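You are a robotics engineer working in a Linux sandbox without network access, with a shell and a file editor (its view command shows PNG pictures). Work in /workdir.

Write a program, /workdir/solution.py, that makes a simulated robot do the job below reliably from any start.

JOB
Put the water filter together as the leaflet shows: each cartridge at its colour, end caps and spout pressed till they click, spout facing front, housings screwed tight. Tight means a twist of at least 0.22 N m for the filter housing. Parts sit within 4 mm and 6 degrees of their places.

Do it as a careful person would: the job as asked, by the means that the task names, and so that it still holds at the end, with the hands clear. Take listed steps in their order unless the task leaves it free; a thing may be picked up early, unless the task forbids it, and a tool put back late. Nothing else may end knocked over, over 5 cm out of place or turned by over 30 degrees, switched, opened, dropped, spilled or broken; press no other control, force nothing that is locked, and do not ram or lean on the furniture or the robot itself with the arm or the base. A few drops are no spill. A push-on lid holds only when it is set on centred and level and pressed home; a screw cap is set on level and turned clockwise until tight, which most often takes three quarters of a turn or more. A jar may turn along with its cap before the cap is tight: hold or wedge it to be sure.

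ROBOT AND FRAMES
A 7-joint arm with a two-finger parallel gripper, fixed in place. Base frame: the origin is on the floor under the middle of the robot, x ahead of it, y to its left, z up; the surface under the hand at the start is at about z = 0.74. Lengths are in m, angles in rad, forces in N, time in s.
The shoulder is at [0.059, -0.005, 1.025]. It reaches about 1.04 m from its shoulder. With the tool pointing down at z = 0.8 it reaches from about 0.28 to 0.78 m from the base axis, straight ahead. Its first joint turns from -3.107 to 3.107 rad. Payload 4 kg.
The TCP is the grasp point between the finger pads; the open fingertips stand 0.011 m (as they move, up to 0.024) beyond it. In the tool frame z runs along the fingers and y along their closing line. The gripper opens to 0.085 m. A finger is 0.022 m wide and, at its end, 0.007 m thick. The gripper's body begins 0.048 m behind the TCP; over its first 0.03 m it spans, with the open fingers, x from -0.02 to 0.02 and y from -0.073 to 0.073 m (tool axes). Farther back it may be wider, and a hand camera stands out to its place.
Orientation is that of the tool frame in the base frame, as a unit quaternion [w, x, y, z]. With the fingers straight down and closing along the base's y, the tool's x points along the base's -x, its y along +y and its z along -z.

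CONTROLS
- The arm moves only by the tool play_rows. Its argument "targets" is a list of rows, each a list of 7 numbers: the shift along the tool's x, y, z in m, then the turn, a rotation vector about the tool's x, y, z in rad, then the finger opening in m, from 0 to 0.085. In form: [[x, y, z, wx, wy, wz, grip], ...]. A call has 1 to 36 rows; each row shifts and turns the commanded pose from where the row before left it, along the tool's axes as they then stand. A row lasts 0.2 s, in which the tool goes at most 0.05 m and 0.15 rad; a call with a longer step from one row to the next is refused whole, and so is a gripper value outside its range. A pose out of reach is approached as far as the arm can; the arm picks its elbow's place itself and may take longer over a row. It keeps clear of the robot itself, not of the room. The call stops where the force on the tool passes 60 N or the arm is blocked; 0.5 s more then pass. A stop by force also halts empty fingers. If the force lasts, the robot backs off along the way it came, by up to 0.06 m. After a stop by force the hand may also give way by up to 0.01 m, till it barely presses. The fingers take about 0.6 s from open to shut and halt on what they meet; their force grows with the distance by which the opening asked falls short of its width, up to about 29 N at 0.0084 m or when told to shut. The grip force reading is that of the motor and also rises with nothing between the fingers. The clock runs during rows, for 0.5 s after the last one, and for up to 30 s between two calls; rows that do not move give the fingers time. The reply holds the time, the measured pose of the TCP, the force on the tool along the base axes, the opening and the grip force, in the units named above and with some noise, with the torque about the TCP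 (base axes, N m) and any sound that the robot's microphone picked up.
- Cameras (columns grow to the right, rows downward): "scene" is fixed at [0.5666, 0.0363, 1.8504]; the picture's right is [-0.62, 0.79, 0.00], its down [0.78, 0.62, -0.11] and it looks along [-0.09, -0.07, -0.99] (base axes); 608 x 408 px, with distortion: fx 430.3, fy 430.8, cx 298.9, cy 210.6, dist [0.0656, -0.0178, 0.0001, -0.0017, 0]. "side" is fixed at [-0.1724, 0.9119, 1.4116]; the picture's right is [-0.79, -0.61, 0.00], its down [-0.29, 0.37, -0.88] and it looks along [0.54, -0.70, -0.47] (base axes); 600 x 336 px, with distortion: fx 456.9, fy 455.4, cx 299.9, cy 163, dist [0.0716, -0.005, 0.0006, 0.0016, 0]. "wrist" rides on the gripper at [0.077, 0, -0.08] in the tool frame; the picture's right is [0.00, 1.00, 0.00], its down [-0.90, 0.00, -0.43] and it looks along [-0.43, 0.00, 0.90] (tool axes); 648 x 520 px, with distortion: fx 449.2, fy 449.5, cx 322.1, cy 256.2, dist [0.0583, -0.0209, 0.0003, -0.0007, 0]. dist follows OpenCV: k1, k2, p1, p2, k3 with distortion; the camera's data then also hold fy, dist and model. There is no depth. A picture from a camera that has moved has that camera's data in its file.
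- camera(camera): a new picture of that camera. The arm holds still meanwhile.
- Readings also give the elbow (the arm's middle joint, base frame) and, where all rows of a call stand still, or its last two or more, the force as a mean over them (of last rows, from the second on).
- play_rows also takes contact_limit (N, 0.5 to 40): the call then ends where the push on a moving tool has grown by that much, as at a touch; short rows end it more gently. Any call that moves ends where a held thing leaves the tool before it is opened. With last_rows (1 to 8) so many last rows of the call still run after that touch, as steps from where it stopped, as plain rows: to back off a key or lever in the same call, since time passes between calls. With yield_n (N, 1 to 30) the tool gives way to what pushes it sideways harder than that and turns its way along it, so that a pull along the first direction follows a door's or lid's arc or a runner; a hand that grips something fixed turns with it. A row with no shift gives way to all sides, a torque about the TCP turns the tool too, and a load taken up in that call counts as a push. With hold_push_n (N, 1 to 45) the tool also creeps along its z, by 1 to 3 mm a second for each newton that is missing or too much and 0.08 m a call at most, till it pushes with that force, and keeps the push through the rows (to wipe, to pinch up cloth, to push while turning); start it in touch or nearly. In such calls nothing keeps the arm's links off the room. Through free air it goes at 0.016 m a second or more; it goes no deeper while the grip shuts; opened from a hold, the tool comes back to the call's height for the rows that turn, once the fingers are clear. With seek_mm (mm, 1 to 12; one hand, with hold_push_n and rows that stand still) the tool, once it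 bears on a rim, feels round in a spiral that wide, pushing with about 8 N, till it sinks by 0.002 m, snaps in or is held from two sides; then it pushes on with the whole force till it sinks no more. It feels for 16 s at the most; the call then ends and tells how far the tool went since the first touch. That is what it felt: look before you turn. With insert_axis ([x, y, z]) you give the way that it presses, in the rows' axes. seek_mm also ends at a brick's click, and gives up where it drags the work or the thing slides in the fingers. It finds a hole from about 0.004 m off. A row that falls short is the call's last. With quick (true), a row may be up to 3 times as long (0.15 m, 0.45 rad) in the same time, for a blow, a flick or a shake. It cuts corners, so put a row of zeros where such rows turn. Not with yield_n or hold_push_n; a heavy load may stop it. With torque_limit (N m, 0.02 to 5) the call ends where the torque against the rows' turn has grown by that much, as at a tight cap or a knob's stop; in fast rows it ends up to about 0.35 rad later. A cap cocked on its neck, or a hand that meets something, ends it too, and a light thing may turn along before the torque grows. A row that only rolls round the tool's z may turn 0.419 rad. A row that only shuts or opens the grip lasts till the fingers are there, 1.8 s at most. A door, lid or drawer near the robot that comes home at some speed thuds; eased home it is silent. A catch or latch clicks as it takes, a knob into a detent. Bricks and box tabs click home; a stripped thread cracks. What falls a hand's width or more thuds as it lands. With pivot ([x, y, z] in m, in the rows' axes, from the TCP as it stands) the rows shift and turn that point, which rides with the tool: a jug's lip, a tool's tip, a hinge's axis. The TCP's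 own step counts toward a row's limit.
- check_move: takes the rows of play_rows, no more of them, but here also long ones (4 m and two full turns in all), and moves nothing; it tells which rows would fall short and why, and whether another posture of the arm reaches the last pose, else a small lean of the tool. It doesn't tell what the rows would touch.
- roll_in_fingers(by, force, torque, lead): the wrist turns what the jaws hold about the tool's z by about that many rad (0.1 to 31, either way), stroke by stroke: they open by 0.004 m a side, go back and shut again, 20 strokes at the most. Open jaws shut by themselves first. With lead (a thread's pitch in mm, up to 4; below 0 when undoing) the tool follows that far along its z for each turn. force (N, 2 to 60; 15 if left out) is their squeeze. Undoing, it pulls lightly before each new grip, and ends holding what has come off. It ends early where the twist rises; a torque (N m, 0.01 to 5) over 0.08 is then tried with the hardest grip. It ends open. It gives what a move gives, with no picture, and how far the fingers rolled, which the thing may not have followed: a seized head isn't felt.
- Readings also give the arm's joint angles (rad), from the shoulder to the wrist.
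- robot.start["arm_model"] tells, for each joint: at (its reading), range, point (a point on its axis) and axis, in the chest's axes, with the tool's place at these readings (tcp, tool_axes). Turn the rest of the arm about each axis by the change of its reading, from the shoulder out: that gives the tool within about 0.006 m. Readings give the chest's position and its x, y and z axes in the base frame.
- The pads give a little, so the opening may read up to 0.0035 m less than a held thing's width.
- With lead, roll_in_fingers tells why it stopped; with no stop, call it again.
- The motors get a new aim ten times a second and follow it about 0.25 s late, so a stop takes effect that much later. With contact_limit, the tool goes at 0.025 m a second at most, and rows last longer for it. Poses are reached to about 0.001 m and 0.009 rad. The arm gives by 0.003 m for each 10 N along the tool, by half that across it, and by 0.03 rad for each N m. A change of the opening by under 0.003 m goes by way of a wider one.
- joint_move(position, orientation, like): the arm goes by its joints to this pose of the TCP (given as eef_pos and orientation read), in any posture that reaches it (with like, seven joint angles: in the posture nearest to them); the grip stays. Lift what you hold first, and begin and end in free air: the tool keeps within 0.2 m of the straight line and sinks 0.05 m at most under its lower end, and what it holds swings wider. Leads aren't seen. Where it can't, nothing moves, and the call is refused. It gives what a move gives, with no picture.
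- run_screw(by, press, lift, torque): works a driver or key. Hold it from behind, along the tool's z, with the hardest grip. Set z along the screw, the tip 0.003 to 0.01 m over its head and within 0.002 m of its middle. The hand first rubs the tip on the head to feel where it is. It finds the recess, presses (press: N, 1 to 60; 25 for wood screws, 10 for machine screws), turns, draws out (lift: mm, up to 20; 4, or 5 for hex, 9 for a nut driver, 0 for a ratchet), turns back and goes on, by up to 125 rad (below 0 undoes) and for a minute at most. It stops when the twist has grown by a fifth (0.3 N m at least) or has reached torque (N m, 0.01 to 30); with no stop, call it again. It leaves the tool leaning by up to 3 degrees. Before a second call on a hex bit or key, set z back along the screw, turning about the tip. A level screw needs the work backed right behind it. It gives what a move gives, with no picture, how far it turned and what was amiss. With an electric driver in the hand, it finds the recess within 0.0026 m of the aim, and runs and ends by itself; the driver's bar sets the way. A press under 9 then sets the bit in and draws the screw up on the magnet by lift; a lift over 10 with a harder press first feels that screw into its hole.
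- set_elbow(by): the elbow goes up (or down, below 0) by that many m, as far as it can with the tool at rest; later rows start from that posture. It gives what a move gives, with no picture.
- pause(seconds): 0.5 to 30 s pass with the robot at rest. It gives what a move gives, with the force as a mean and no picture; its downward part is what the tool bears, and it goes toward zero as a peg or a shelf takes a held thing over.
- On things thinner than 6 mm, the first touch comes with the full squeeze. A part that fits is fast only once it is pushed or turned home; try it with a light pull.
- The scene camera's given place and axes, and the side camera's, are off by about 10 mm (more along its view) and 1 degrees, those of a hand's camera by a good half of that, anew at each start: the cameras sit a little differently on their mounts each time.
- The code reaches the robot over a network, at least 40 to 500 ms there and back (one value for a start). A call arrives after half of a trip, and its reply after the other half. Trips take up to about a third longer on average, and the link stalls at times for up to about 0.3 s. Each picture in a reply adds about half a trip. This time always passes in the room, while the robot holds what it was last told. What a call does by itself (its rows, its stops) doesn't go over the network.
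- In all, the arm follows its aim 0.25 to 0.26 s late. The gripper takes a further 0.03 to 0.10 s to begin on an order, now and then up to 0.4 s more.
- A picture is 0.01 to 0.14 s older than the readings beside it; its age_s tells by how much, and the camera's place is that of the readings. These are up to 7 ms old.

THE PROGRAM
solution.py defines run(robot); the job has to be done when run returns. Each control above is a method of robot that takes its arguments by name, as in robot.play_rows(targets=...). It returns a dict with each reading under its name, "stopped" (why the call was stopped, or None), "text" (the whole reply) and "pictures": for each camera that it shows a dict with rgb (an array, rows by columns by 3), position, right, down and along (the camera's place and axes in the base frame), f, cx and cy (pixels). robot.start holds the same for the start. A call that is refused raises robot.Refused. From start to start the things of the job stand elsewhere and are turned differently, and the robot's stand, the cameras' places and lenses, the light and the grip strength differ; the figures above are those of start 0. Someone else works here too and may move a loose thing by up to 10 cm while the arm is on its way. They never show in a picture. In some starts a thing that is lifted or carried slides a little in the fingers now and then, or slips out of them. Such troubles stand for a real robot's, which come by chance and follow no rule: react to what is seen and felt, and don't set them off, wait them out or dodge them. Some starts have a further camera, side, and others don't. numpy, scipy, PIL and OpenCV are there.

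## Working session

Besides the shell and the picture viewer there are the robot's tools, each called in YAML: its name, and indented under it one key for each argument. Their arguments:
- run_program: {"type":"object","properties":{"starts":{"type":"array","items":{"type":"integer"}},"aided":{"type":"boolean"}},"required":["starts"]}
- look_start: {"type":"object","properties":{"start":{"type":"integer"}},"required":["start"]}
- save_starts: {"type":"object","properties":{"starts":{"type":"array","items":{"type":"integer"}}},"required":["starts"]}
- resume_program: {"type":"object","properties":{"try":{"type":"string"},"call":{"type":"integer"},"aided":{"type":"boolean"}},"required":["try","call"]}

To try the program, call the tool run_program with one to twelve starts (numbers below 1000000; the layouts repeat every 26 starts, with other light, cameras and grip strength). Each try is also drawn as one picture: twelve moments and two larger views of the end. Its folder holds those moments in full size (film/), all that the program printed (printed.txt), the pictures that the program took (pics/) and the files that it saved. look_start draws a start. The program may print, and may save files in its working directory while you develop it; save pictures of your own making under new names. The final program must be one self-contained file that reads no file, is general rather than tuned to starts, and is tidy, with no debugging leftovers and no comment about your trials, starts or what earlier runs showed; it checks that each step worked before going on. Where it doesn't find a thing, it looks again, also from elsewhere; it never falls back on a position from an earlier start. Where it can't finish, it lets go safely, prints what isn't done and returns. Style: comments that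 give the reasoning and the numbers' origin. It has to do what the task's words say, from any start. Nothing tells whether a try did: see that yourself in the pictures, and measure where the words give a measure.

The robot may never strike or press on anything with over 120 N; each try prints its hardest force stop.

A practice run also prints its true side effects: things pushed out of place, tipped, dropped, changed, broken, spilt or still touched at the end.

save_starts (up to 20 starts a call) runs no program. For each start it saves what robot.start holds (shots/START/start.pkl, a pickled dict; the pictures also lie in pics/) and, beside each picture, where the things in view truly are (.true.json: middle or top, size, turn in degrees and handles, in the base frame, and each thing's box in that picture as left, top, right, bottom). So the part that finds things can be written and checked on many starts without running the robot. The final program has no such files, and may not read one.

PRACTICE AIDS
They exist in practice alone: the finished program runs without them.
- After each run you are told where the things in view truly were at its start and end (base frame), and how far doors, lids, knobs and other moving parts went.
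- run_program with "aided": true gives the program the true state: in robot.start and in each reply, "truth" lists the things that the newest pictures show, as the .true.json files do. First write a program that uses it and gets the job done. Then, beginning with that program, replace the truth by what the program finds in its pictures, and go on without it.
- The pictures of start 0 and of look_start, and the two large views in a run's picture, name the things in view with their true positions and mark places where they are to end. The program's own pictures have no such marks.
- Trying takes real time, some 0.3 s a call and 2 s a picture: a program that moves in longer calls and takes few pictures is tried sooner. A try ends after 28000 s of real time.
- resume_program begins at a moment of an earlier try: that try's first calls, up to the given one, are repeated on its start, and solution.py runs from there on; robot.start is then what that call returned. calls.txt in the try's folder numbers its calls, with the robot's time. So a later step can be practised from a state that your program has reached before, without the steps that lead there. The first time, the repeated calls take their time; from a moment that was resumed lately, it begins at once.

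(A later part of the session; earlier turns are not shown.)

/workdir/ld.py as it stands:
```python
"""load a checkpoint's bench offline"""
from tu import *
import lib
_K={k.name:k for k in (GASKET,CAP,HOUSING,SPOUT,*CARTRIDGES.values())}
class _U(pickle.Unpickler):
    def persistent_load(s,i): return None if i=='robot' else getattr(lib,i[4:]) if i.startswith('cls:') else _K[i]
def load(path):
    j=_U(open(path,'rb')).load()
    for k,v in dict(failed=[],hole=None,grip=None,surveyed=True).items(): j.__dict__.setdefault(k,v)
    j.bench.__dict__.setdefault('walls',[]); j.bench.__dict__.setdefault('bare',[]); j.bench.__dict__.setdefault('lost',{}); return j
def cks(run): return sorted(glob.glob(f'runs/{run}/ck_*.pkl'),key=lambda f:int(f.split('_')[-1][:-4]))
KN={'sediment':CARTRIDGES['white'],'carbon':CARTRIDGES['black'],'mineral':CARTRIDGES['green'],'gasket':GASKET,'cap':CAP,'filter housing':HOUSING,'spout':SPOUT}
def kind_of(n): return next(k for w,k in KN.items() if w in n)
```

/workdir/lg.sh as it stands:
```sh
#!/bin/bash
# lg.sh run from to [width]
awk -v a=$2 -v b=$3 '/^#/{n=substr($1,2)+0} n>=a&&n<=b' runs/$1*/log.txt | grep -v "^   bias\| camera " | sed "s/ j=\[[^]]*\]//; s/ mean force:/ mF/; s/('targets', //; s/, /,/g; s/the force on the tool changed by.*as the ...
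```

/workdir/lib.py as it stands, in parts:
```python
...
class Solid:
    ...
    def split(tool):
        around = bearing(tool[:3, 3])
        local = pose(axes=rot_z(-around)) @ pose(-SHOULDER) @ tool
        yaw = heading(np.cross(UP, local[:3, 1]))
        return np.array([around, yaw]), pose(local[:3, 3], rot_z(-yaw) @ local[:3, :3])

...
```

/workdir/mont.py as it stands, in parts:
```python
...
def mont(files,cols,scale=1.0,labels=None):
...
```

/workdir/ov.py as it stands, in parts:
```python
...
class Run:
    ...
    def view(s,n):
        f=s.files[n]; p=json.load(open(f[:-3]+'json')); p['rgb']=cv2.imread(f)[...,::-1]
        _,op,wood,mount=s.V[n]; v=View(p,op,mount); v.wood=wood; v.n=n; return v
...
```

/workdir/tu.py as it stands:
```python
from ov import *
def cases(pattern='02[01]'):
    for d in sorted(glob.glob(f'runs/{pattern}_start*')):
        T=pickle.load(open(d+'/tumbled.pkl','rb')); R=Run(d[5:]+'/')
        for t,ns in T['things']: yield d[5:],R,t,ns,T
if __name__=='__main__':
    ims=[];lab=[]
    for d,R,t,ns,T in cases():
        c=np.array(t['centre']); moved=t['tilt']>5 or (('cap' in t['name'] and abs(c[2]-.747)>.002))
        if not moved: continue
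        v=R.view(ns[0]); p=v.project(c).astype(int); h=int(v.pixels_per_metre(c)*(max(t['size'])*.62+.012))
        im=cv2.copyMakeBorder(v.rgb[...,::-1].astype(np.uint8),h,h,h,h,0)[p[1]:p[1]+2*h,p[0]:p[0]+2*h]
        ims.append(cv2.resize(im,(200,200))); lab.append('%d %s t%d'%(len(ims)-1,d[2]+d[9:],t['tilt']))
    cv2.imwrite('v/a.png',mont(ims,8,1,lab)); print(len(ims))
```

```bash
cd /workdir
for s in 5 13 15 17; do echo == $s; awk '/^#/{n=substr($1,2)} />>>|choose_grip (spout|gasket)|identify (spout|gasket)|^   check_hold gasket True/{print n": "$0}' runs/028_start$s/log.txt | grep -v "done:" | sed 's/, /,/g; s/   / /' | cut -c1-135 | awk -v s=$s '(s==5 && (NR<22 || /spout/ && ++k<7)) || (s!=5 && /spout/ && ++k<15)'; done
```

```text
== 5
23:  choose_grip gasket loose [417.0,238.8,758.5] L0 grip=[0.0,0.0,14.3] tilt=0 w=58 (0.4s)
53:  choose_grip gasket loose [434.3,321.8,758.5] L0 grip=[0.0,0.0,14.3] tilt=0 w=58 (0.4s)
69: >>> gasket black: a move was stopped: INJECTED drop
90:  identify gasket near [492.6,-11.5,793.1]: gasket loose [488.3,-11.5,779.9] L21 (1.6s)
90:  choose_grip gasket loose [488.3,-11.5,779.9] L21 grip=[4.9,-0.3,16.5] tilt=35 w=58 (1.6s)
120:  identify gasket near [650.9,104.2,750.5]: gasket loose [651.0,104.5,742.6] L0 (1.5s)
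120:  choose_grip gasket loose [452.3,405.6,758.5] L0 grip=[0.0,0.0,14.3] tilt=0 w=58 (0.2s)
137:  check_hold gasket True held=[0.3,-0.0,4.4] L0.3 (0.3s)
137: >>> gasket black: the hand can't set the gasket down as it holds it
171: >>> gasket black: the hand can't set the gasket down as it holds it
203: >>> gasket black: the hand can't set the gasket down as it holds it
235: >>> gasket black: the hand can't set the gasket down as it holds it
249: >>> gasket green: the hand can't set the gasket down as it holds it
272:  identify gasket near [484.3,-424.3,762.7]: gasket loose [484.7,-421.2,742.5] L0 (1.4s)
286:  choose_grip gasket loose [485.4,-421.8,742.5] L0 grip=[0.0,0.0,20.5] tilt=0 w=58 (1.0s)
395: >>> housing green: a move was stopped: INJECTED drop
575:  choose_grip spout loose [618.4,-419.8,832.8] L2 grip=[18.2,-0.0,147.7] tilt=10 w=9 (0.1s)
592: >>> spout: a move was stopped: INJECTED drop
637:  identify spout near [452.5,-42.7,777.8]: False (7.6s)
646:  identify spout near [420.5,77.3,749.8]: False (7.9s)
655:  identify spout near [524.5,-78.7,763.8]: False (7.7s)
664:  identify spout near [464.5,-14.7,759.8]: False (7.5s)
700:  identify spout near [148.0,382.0,749.8]: False (7.8s)
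710:  identify spout near [160.0,18.0,763.8]: False (7.9s)
721:  identify spout near [116.0,578.0,749.8]: False (8.6s)
721: >>> spout: no spout was found
762:  identify spout near [420.5,77.3,763.8]: False (8.0s)
== 13
252:  choose_grip spout loose [534.3,-437.7,832.6] L2 grip=[17.0,0.0,147.8] tilt=0 w=9 (0.1s)
280: >>> spout: a move was stopped: INJECTED drop
321:  identify spout near [357.6,-75.8,749.5]: spout loose [348.7,-69.9,748.1] L92 (8.7s)
321:  choose_grip spout loose [348.7,-69.9,748.1] L92 grip=[-0.0,-18.7,67.1] tilt=105 w=9 (0.7s)
328: >>> spout: the spout is not where it was
374:  identify spout near [356.7,-73.9,749.5]: spout loose [349.5,-71.1,748.1] L92 (9.9s)
374:  choose_grip spout loose [349.5,-71.1,748.1] L92 grip=[-0.0,-18.2,45.1] tilt=105 w=9 (0.7s)
405:  identify spout near [420.4,-252.4,757.5]: spout loose [426.0,-249.0,748.1] L92 (9.4s)
405:  choose_grip spout loose [426.0,-249.0,748.1] L92 grip=[0.0,-18.8,75.9] tilt=55 w=9 (0.0s)
503: >>> spout: the spout did not go in
520:  identify spout near [420.4,-252.4,757.5]: spout loose [419.3,-252.6,748.1] L92 (9.7s)
532:  choose_grip spout loose [419.3,-252.6,748.1] L92 grip=[0.0,-18.8,75.9] tilt=55 w=9 (0.0s)
629: >>> spout: the spout did not go in
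646:  identify spout near [420.4,-252.4,757.5]: spout loose [420.8,-252.7,748.1] L92 (7.8s)
== 15
373:  choose_grip spout loose [620.2,-281.3,832.8] L2 grip=[16.4,0.0,147.8] tilt=5 w=9 (0.3s)
390: >>> spout: a move was stopped: INJECTED drop
429:  identify spout near [576.3,-95.3,749.8]: spout loose [574.6,-95.6,748.3] L92 (9.3s)
429:  choose_grip spout loose [574.6,-95.6,748.3] L92 grip=[-0.0,18.8,75.9] tilt=55 w=9 (0.0s)
449: >>> spout: joint_move was refused: it found no way there; nothing moved
452: >>> spout: joint_move was refused: it found no way there; nothing moved
455: >>> spout: joint_move was refused: it found no way there; nothing moved
458: >>> spout: joint_move was refused: it found no way there; nothing moved
== 17
399:  choose_grip spout loose [794.3,-320.1,832.4] L2 grip=[20.4,-0.0,146.9] tilt=30 w=9 (0.1s)
416: >>> spout: a move was stopped: INJECTED drop
455:  identify spout near [856.8,-116.9,749.4]: False (7.9s)
466:  identify spout near [672.8,43.1,777.4]: False (8.3s)
475:  identify spout near [624.8,-24.9,777.4]: False (9.0s)
484:  identify spout near [680.8,107.1,759.4]: False (8.6s)
518:  identify spout near [904.0,-114.0,749.4]: False (7.4s)
529:  identify spout near [164.0,-546.0,777.4]: False (7.6s)
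540:  identify spout near [344.0,-690.0,749.4]: spout loose [377.8,-733.1,756.1] L89 (7.5s)
540: >>> spout: the hand can't get at the spout
581:  identify spout near [357.8,-689.1,749.4]: spout loose [385.0,-738.5,792.1] L86 (8.2s)
581: >>> spout: the hand can't get at the spout
620:  identify spout near [357.0,-650.5,763.4]: False (8.1s)
629:  identify spout near [401.0,-690.5,749.4]: False (7.6s)
```

```bash
cd /workdir; cat > t32.py <<'EOF'
from ld import *
import sys
ims=[];lab=[]
for a in sys.argv[1:]:
    run,ns=a.split(':'); R=Run(run+'/')
    for n in ns.split(','):
        n=min(R.V,key=lambda k:abs(k-int(n))); ims.append(R.view(n).rgb[...,::-1].astype(np.uint8)); lab.append('%s %d'%(run,n))
c=2 if len(ims)<=4 else 3 if len(ims)<=6 else 4
cv2.imwrite('v/a.png',mont(ims,c,{2:1,3:.75,4:.6}[c],lab))
EOF
python3 t32.py 028_start5:137,661,664 028_start17:463,466 028_start13:328,428 028_start15:440;  ./lg.sh 028_start13 410 450 150 | grep -v "move<\|\[4)\|\[5)\|\[6)" | sed 's/(.contact_limit.,2.5)//; s/feel<lower<rest_spout//' | cut -c1-120; grep "^#44[0-9]" runs/028_start15/log.txt | sed 's/F=.*j=/j=/' | cut -c1-220
```

```text
#410 934.6  hold_still<look<look 1 p=[435.6,-216.7,797.6] F=[0.1,0.2,-0.5] M=[0.0,0.0,-0.01] w=22.6/0 mF [0.04,0.01,0.17
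   fit 105 fit_in_place<refit chrome q=0.16 seen=1.00 at=[362.6,-285.6,750.5] d=[-0.4,-1.9,0.0] r=[0.0,0.0,0.0] 
#412 938.0  feel<take<pick [13),('contact_limit',4)] p=[419.2,-232.1,765.9] F=[1.7,-0.6,2.1] M=[0.01,0.03,-0.04] w=22.6/
#413 939.2  hold_still<set_fingers<grasp 1 p=[419.0,-231.7,766.0] F=[-0.6,1.6,3.4] M=[0.03,0.0,-0.03] w=13.3/0 mF [0.04,
#414 940.2  hold_still<set_fingers<grasp 1 p=[418.8,-232.0,766.0] F=[0.1,0.2,2.8] M=[-0.01,0.01,-0.02] w=8.9/30 mF [-0.1
#415 941.0  hold_still<look<look 1 p=[418.8,-232.0,766.0] F=[0.3,1.0,3.0] M=[0.02,0.0,-0.02] w=8.9/30 mF [-0.2,0.3,2.92]
#420 951.8 set_elbow raise_elbow<travel<sound_spout [('by',0.2)] p=[546.1,-381.1,876.4] F=[0.1,-0.2,-0.1] M=[-0.04,0.01,
#422 958.1  feel<sound_spout<line_up [34),] p=[544.5,-382.6,833.1] F=[-0.2,0.2,-0.7] M=[0.04,0.04,0.0] w=8.9/30 stopped 
#427 964.2  hold_still<look<look 1 p=[509.8,-443.4,889.9] F=[0.3,-0.1,-1.3] M=[0.01,0.01,-0.01] w=8.9/30 mF [-0.35,-0.11
   check_hold spout False held=[-51.7,-0.0,58.4] L0.4 (0.0s)
   fit 106 fit_base<check_base grey q=0.00 seen=0.03 at=[571.5,53.6,767.5] d=[0.0,0.0,0.0] r=[0.0,0.0,0.0] 
#429 970.2   [26),] p=[509.5,-441.7,858.5] F=[-0.6,-0.1,-0.5] M=[0.01,0.03,0.0] w=8.9/30  OFF [-0.3,0.5,-2.5]
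#430 971.9   [14),] p=[510.0,-442.1,856.6] F=[-0.1,0.5,1.1] M=[0.0,-0.01,-0.04] w=8.9/30 stopped in row 5: T OFF [0.2,0.
#433 976.6   [14),] p=[509.7,-444.5,856.7] F=[-0.4,0.7,-1.2] M=[0.02,0.03,0.01] w=8.9/30 stopped in row 7: T OFF [0.5,-1
#436 980.9   [14),] p=[508.5,-442.0,856.8] F=[0.1,-0.2,0.5] M=[0.02,-0.03,-0.02] w=8.9/30 stopped in row 6:  OFF [-0.1,0
#439 985.4   [14),] p=[511.9,-441.8,856.5] F=[-0.2,0.0,-1.0] M=[0.0,0.0,-0.01] w=8.9/30 stopped in row 6: TO OFF [0.8,0.
#442 990.1   [14),] p=[510.9,-441.9,856.6] F=[0.0,-0.6,0.0] M=[-0.03,0.01,0.02] w=8.9/30 stopped in row 7: T OFF [0.9,1.
#445 994.5   [14),] p=[509.5,-442.3,856.7] F=[-0.5,0.4,0.6] M=[0.04,0.0,0.0] w=8.9/30 stopped in row 6: TOUC OFF [1.0,1.
#448 999.2   [14),] p=[509.8,-440.0,856.7] F=[0.0,-0.7,-0.4] M=[-0.01,0.03,-0.01] w=8.9/30 stopped in row 7: OFF [0.4,1.
#440 1033.6  hold_still<set_fingers<grasp 1 p=[567.5, -78.7, 766.2] j=[-0.1, 0.8, 0.2, 2.3, -2.7, 0.6, -0.3] mean force: [0.2, 0.31, -0.03]
#441 1034.5  hold_still<set_fingers<grasp 1 p=[567.6, -78.7, 766.2] j=[-0.1, 0.8, 0.2, 2.3, -2.7, 0.6, -0.3] mean force: [0.16, -0.1, 0.15]
#442 1035.3  hold_still<look<look 1 p=[567.6, -78.7, 766.2] j=[-0.1, 0.8, 0.2, 2.3, -2.7, 0.6, -0.3] mean force: [0.27, -0.17, 0.05]
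#443 camera look<look<grasp
#444 1036.9  move<pick<_pk 5 p=[567.4, -79.4, 785.9] j=[-0.1, 0.7, 0.2, 2.3, -2.6, 0.5, -0.3] 
#445 1041.1  move<travel<sound_spout 16 p=[565.9, -79.6, 981.2] j=[-0.9, 0.3, -0.9, 2.0, -2.5, -0.3, -0.4] 
#446 1048.8  move<travel<sound_spout 36 p=[641.6, 241.6, 982.1] j=[0.6, 1.1, -0.6, 0.8, -1.8, -1.9, 1.1] 
#447 1049.7  move<travel<sound_spout 1 p=[642.6, 242.3, 981.7] j=[0.6, 1.1, -0.6, 0.8, -1.8, -1.9, 1.1] 
#448 1051.1 set_elbow raise_elbow<travel<sound_spout [('by', 0.2)] p=[641.7, 242.8, 981.4] j=[0.7, 1.1, -0.3, 0.8, -2.0, -1.8, 1.1] out of reach, approached as far as the arm can: row 1
#449 1053.1  move<untwist<travel 7 p=[641.2, 242.6, 1120.3] j=[0.7, 1.0, -0.3, 0.4, -1.9, -2.0, 1.5] 
```

View /workdir/v/a.png

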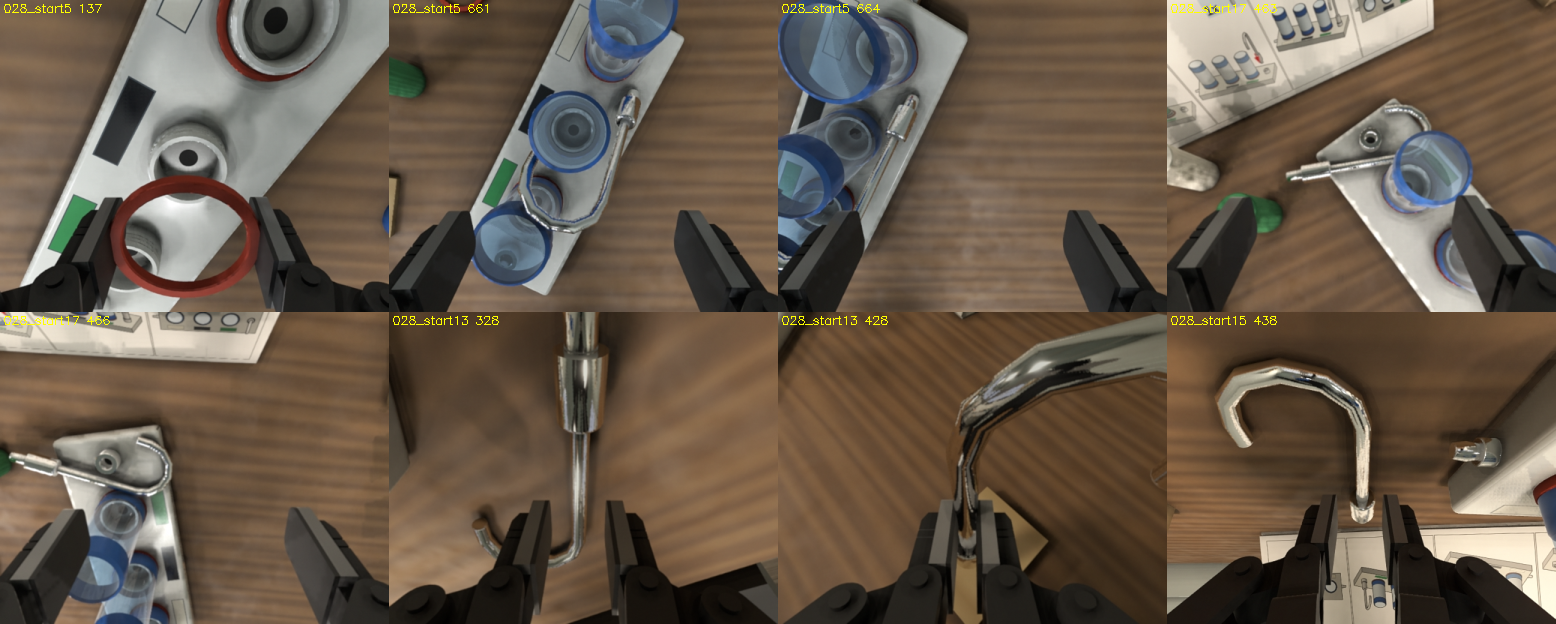

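```bash
cd /workdir; ls; wc -l src/*; cat src/a_*.py src/b_*.py
```

```text
build.sh
cal1.py
cal_cam.pkl
cal_eef.pkl
col1.py
col2.py
cream.py
dev.py
e1.py
e2.py
ex_lib.py
exp.py
exp_cc.py
exp_drop.py
exp_gh.py
exp_look.py
exp_look2.py
exp_sp.py
jj.py
lay.py
ld.py
lg.sh
lib.py
log.txt
meas.py
mont.py
ov.py
ov2.py
pics
prof.py
refine.py
rng.py
runs
s1.pkl
shots
slides.py
solution.py
sp1.py
sp2.py
sp3.py
sp4.py
src
src_018
src_019
st.py
start0
sub.py
sv.py
sv2.py
t1.py
t10.py
t11.py
t12.py
t13.py
t14.py
t15.py
t16.py
t17.py
t18.py
t19.py
t2.py
t20.py
t21.py
t22.py
t23.py
t24.py
t25.py
t26.py
t27.py
t28.py
t29.py
t3.py
t30.py
t31.py
t32.py
t4.py
t5.py
t6.py
t7.py
t8.py
t9.py
tf.py
tf2.py
tf3.py
tf4.py
tf5.py
ti.py
tp.py
tp2.py
tr.py
tu.py
v
zoom.py
   132 src/a_geo.py
   127 src/b_parts.py
   435 src/c_see.py
   247 src/d_room.py
   136 src/e_arm.py
   372 src/f_bench.py
   158 src/g_find.py
   423 src/h_handle.py
   205 src/i_steps.py
  2235 total
"""Put the three-stage water filter together in the leaflet's order.

Gaskets round the necks, cartridges into the sockets at their colours, end caps on the
cartridges, housings screwed over them, and last the spout, facing the labelled side.

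The fits leave about a millimetre of play, so all finding is done with the hand camera:
its mount is first calibrated on the filter base, and then the known outline of each part
is fitted to the pictures, before it is gripped, in the fingers, and once it is in place.
Lengths are in m, angles in rad, forces in N; a pose is a 4 x 4 matrix.
"""
import re
from contextlib import suppress
from dataclasses import dataclass
from functools import lru_cache
from itertools import takewhile
from typing import NamedTuple

import cv2
import numpy as np
from scipy import ndimage
from scipy.optimize import least_squares
from scipy.spatial.transform import Rotation

DEG = np.pi / 180
UP = np.array([0.0, 0.0, 1.0])


class Trouble(Exception):
    """A step did not work out; the text says what was seen or felt."""


# ---------------------------------------------------------------- geometry

def rot(vector):
    return Rotation.from_rotvec(vector).as_matrix()


def rotvec(matrix):
    return Rotation.from_matrix(matrix).as_rotvec()


def rot_z(angle):
    c, s = np.cos(angle), np.sin(angle)
    return np.array([[c, -s, 0], [s, c, 0], [0, 0, 1.0]])


def pose(place=(0, 0, 0), axes=None):
    result = np.eye(4)
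    result[:3, 3] = place
    if axes is not None:
        result[:3, :3] = axes
    return result


def inverse(frame):
    return pose(-frame[:3, :3].T @ frame[:3, 3], frame[:3, :3].T)


def carry(frame, points):
    """Points given in a frame, in the coordinates that the frame is given in."""
    return np.asarray(points) @ frame[:3, :3].T + frame[:3, 3]


def raised(frame, height):
    return pose(UP * height) @ frame


def turned(frame, point, turn):
    """A frame turned by a rotation vector about one of its own points, both in its own axes."""
    return frame @ pose(point, rot(turn)) @ pose(-np.asarray(point))


def turn_onto(a, b):
    """The least turn that takes one direction onto another."""
    axis = np.cross(a, b)
    return rot(unit(axis) * np.arctan2(np.linalg.norm(axis), a @ b))


def heading(vector):
    return np.arctan2(vector[1], vector[0])


def lean(frame):
    """Angle between a frame's z and the vertical."""
    return np.arccos(np.clip(frame[2, 2], -1, 1))


def apart(a, b):
    """Level distance between two poses."""
    return np.linalg.norm(a[:2, 3] - b[:2, 3])


def separation(a, b):
    """Distance and angle between two poses."""
    return np.linalg.norm((b - a)[:3, 3]), np.linalg.norm(rotvec(a[:3, :3].T @ b[:3, :3]))


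def unit(v):
    return v / np.maximum(np.linalg.norm(v, axis=-1, keepdims=True), 1e-12)


def wrap(angle):
    return (angle + np.pi) % (2 * np.pi) - np.pi


def ramp(x, zero, one):
    return np.clip((x - zero) / (one - zero), 0, 1)


def rings(profile, count=48):
    """Points of a turned shape, from its (radius, height) corners."""
    turn = np.arange(count) * 2 * np.pi / count
    return np.vstack([np.c_[r * np.cos(turn), r * np.sin(turn), np.full(count, z)] for r, z in profile])


def lattice(xs, ys, zs):
    return np.stack(np.meshgrid(xs, ys, zs, indexing="ij"), -1).reshape(-1, 3).astype(float)


def rounded_box(xs, ys, zs, radius):
    """Points along the edges of a box, about 20 mm apart."""
    inward, count = np.array([1, -1]), 2 + int(np.ptp(xs) / 0.02)
    return np.vstack([border(*(xs + x * inward), *(ys + y * inward), level, count)
                      for x, y, z in radius * (1 - unit(lattice([0, 1, 2], [0, 1, 2], [0, 1, 2])[1:]))
                      for level in zs + z * inward])


def border(x0, x1, y0, y1, z, count):
    """Points along the four sides of a level rectangle."""
    return np.vstack([lattice(np.linspace(x0, x1, count), [y0, y1], [z]),
                      lattice([x0, x1], np.linspace(y0, y1, count)[1:-1], [z])])


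# ---------------------------------------------------------------- the parts and the hand
# Sizes are the parts' own, measured on close pictures from several sides.

TABLE = 0.74                    # nominal; the calibration on the base measures it anew

# The base's frame lies on its top face at the middle socket: x towards the spout's port,
# and the labelled front towards -y.
PLATE_X, PLATE_Y, PLATE_THICK = (-0.138, 0.182), (-0.06, 0.06), 0.028
PLATE_ROUND = 0.0043            # the radius of its edges
SOCKET_X = {"white": -0.088, "black": 0.0, "green": 0.088}
NECK_RADIUS, NECK_HEIGHT = 0.023, 0.018
PORT_X, PORT_RADIUS, PORT_HEIGHT = 0.154, 0.012, 0.016
LABEL_Y, LABEL_HALF = -0.0445, (0.0274, 0.0084)
THREAD_START, THREAD_PITCH = 0.0138, 0.003      # a housing set on its neck stands this high
DRAIN_RADIUS = 0.006            # the dark hole in each socket's floor

# The spout's frame lies under its collar, with the bow towards +x.
PEG_RADIUS, PEG_LENGTH, COLLAR_RADIUS, COLLAR_HEIGHT = 0.006, 0.018, 0.010, 0.028
TUBE_RADIUS, BOW_RADIUS, BOW_LEVEL, NOZZLE_LEVEL = 0.005, 0.030, 0.118, 0.102
BLOCK_X, BLOCK_Y, BLOCK_HEIGHT = (-0.03, 0.06), (-0.035, 0.035), 0.0235     # about its hole
LEAN_IN_BLOCK, LEAN_IN_PORT = 1.5 * DEG, 5 * DEG      # the bow's weight tips it as far as the peg's play allows

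REST_HALF, REST_BOARD, REST_HEIGHT, REST_PITCH = (0.125, 0.035), 0.006, 0.016, 0.085
RAILS_HALF = 0.019              # each gasket lies on two rails that run across the rest
CARTRIDGE_BODY, CAP_BORE = 0.085, 0.0083
HOUSING_FOOT = ((0.0277, 0), (0.0276, 0.013))      # clear plastic joins this band to the top one
NIPPLE = ((0.008, CARTRIDGE_BODY), (0.008, 0.0905), (0.0067, 0.0926))

# The leaflet is an A3 sheet that leans back from its lower edge, towards +x, over a foot.
SHEET_HALF, SHEET_BACK, SHEET_HEIGHT, SHEET_FOOT = 0.21, 0.134, 0.265, 0.193


@dataclass(frozen=True, eq=False)
class Kind:
    """A sort of part. Its frame lies at the middle of its foot, z along its axis."""
    name: str
    colour: str
    radius: float
    height: float
    profile: tuple              # what has that colour, as (radius, height) corners
    grip_width: float
    grip_level: float           # the height on the axis that is gripped ...
    grip_inset: float           # ... by the spot this far behind the fingertips
    tip_floor: float            # the fingertips stay above this height on the part
    side_holds: tuple           # where it can be taken once it has fallen over, as (height, width)


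def cartridge(colour):
    body = ((0.016, 0), (0.0181, 0.002), (0.0181, 0.0835), (0.0171, CARTRIDGE_BODY))
    return Kind(colour + " cartridge", colour, 0.018, 0.093, body, 0.036, 0.067, 0.017, 0.002,
                ((0.045, 0.036), (0.068, 0.036), (0.022, 0.036)))


GASKET = Kind("gasket", "red", 0.029, 0.005,
              ((0.0282, -0.0003), (0.0288, 0.0005), (0.0288, 0.0052), (0.0282, 0.0055)),
              0.058, -0.005, 0.0, -0.005, ((0.0025, 0.058),))
CARTRIDGES = {colour: cartridge(colour) for colour in SOCKET_X}
CAP = Kind("end cap", "yellow", 0.014, 0.014, ((0.0141, 0), (0.0141, 0.0115), (0.0122, 0.014)),
           0.028, 0.005, 0.003, 0.002, ((0.006, 0.028),))
HOUSING = Kind("housing", "blue", 0.028, 0.110,
               ((0.0273, 0.0871), (0.0273, 0.1062), (0.0242, 0.110)),
               0.0545, 0.098, 0.012, 0.002, ((0.055, 0.053), (0.097, 0.0545), (0.025, 0.053)))
SPOUT = Kind("spout", "chrome", COLLAR_RADIUS, BOW_LEVEL + BOW_RADIUS + TUBE_RADIUS,
             ((COLLAR_RADIUS, 0), (COLLAR_RADIUS, COLLAR_HEIGHT - 0.001), (COLLAR_RADIUS - 0.001, COLLAR_HEIGHT)),
             0.009, 0.141, 0.017, 0.002, ((0.07, 0.009), (0.05, 0.009), (0.016, 0.02)))


def bow(turns):
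    """Points on the middle line of the spout's bow; the turn runs from the stem (0) to the nozzle (pi)."""
    turns = np.asarray(turns)
    return np.c_[BOW_RADIUS * (1 - np.cos(turns)), 0 * turns, BOW_LEVEL + BOW_RADIUS * np.sin(turns)]


def spout_line(step):
    """The middle line of the spout's tube, from the collar to the nozzle."""
    return np.vstack([lattice([0], [0], np.arange(COLLAR_HEIGHT + 0.004, BOW_LEVEL, step)),
                      bow(np.arange(0, np.pi, step / BOW_RADIUS)),
                      lattice([2 * BOW_RADIUS], [0], np.arange(BOW_LEVEL, NOZZLE_LEVEL, -step))])


def middle(kind):
    """About where a part's centre of mass lies."""
    return np.array([0.017, 0, 0.07] if kind is SPOUT else [0, 0, kind.profile[-1][1] / 2])


@lru_cache(maxsize=None)
def skin(kind):
    """A few points on a part's surface, for working out clearances."""
    if kind is SPOUT:
        return np.vstack([rings([(COLLAR_RADIUS, z) for z in (0, COLLAR_HEIGHT)], 8), [[0, 0, -PEG_LENGTH]], spout_line(0.014)])
    return rings([(kind.radius, z) for z in np.linspace(0, kind.height, 2 + int(kind.height / 0.03))], 12)


# The hand camera's nominal seat in the tool frame; its axes are right, down and along.
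CAMERA = pose([0.077, 0, -0.08], np.array([[0, 1, 0], [-0.90273, 0, -0.43020], [-0.43020, 0, 0.90273]]).T)
OPEN, PAD_HALF = 0.085, 0.011


def fingertip(opening):
    """How far the fingertips stand beyond the TCP: they swing on links (touched off on the table)."""
    return np.interp(opening, [0, 0.028, 0.04, 0.056, 0.07, OPEN], [0.0239, 0.0236, 0.0224, 0.0198, 0.0162, 0.0108])


def finger_pieces(opening):
    """The fingers as convex pieces in the tool frame: (half width in x, corners in y and z)."""
    y, tip = opening / 2, fingertip(opening)
    one = [(PAD_HALF, [(y, tip), (y + 0.0075, tip), (y + 0.0075, tip - 0.04), (y, tip - 0.04)]),
           (PAD_HALF, [(y + 0.0075, tip - 0.007), (y + 0.013, tip - 0.012), (y + 0.014, tip - 0.04), (y + 0.0075, tip - 0.04)]),
           (0.02, [(y, tip - 0.042), (y + 0.014, tip - 0.04), (y + 0.031, tip - 0.05), (0.074, -0.08), (0.06, -0.11), (0, -0.11)])]
    return [(half, np.array(corners) * [side, 1]) for side in (1, -1) for half, corners in one]


@lru_cache(maxsize=64)
def hand_skin(opening):
    """Points on the hand, its camera and the wrist, in the tool frame."""
    points = []
    for half, corners in finger_pieces(opening):
        for a, b in zip(corners, np.roll(corners, -1, 0)):
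            for y, z in np.linspace(a, b, 1 + int(np.linalg.norm(b - a) / 0.015), endpoint=False):
                points += [(x, y, z) for x in (-half, 0, half)]
    wrist = rings([(0.047, z) for z in np.linspace(-0.33, -0.085, 8)], 10)
    camera = lattice([0.04, 0.06, 0.08, 0.102], [-0.026, 0, 0.026], [-0.115, -0.068])
    wrist_camera = lattice([0.06, 0.095], [-0.05, -0.017, 0.017, 0.05], [-0.19, -0.14])
    palm = lattice([-0.02, 0, 0.02], [-0.015, 0, 0.015], [-0.048])
    return np.vstack([points, palm, wrist, camera, wrist_camera])
```

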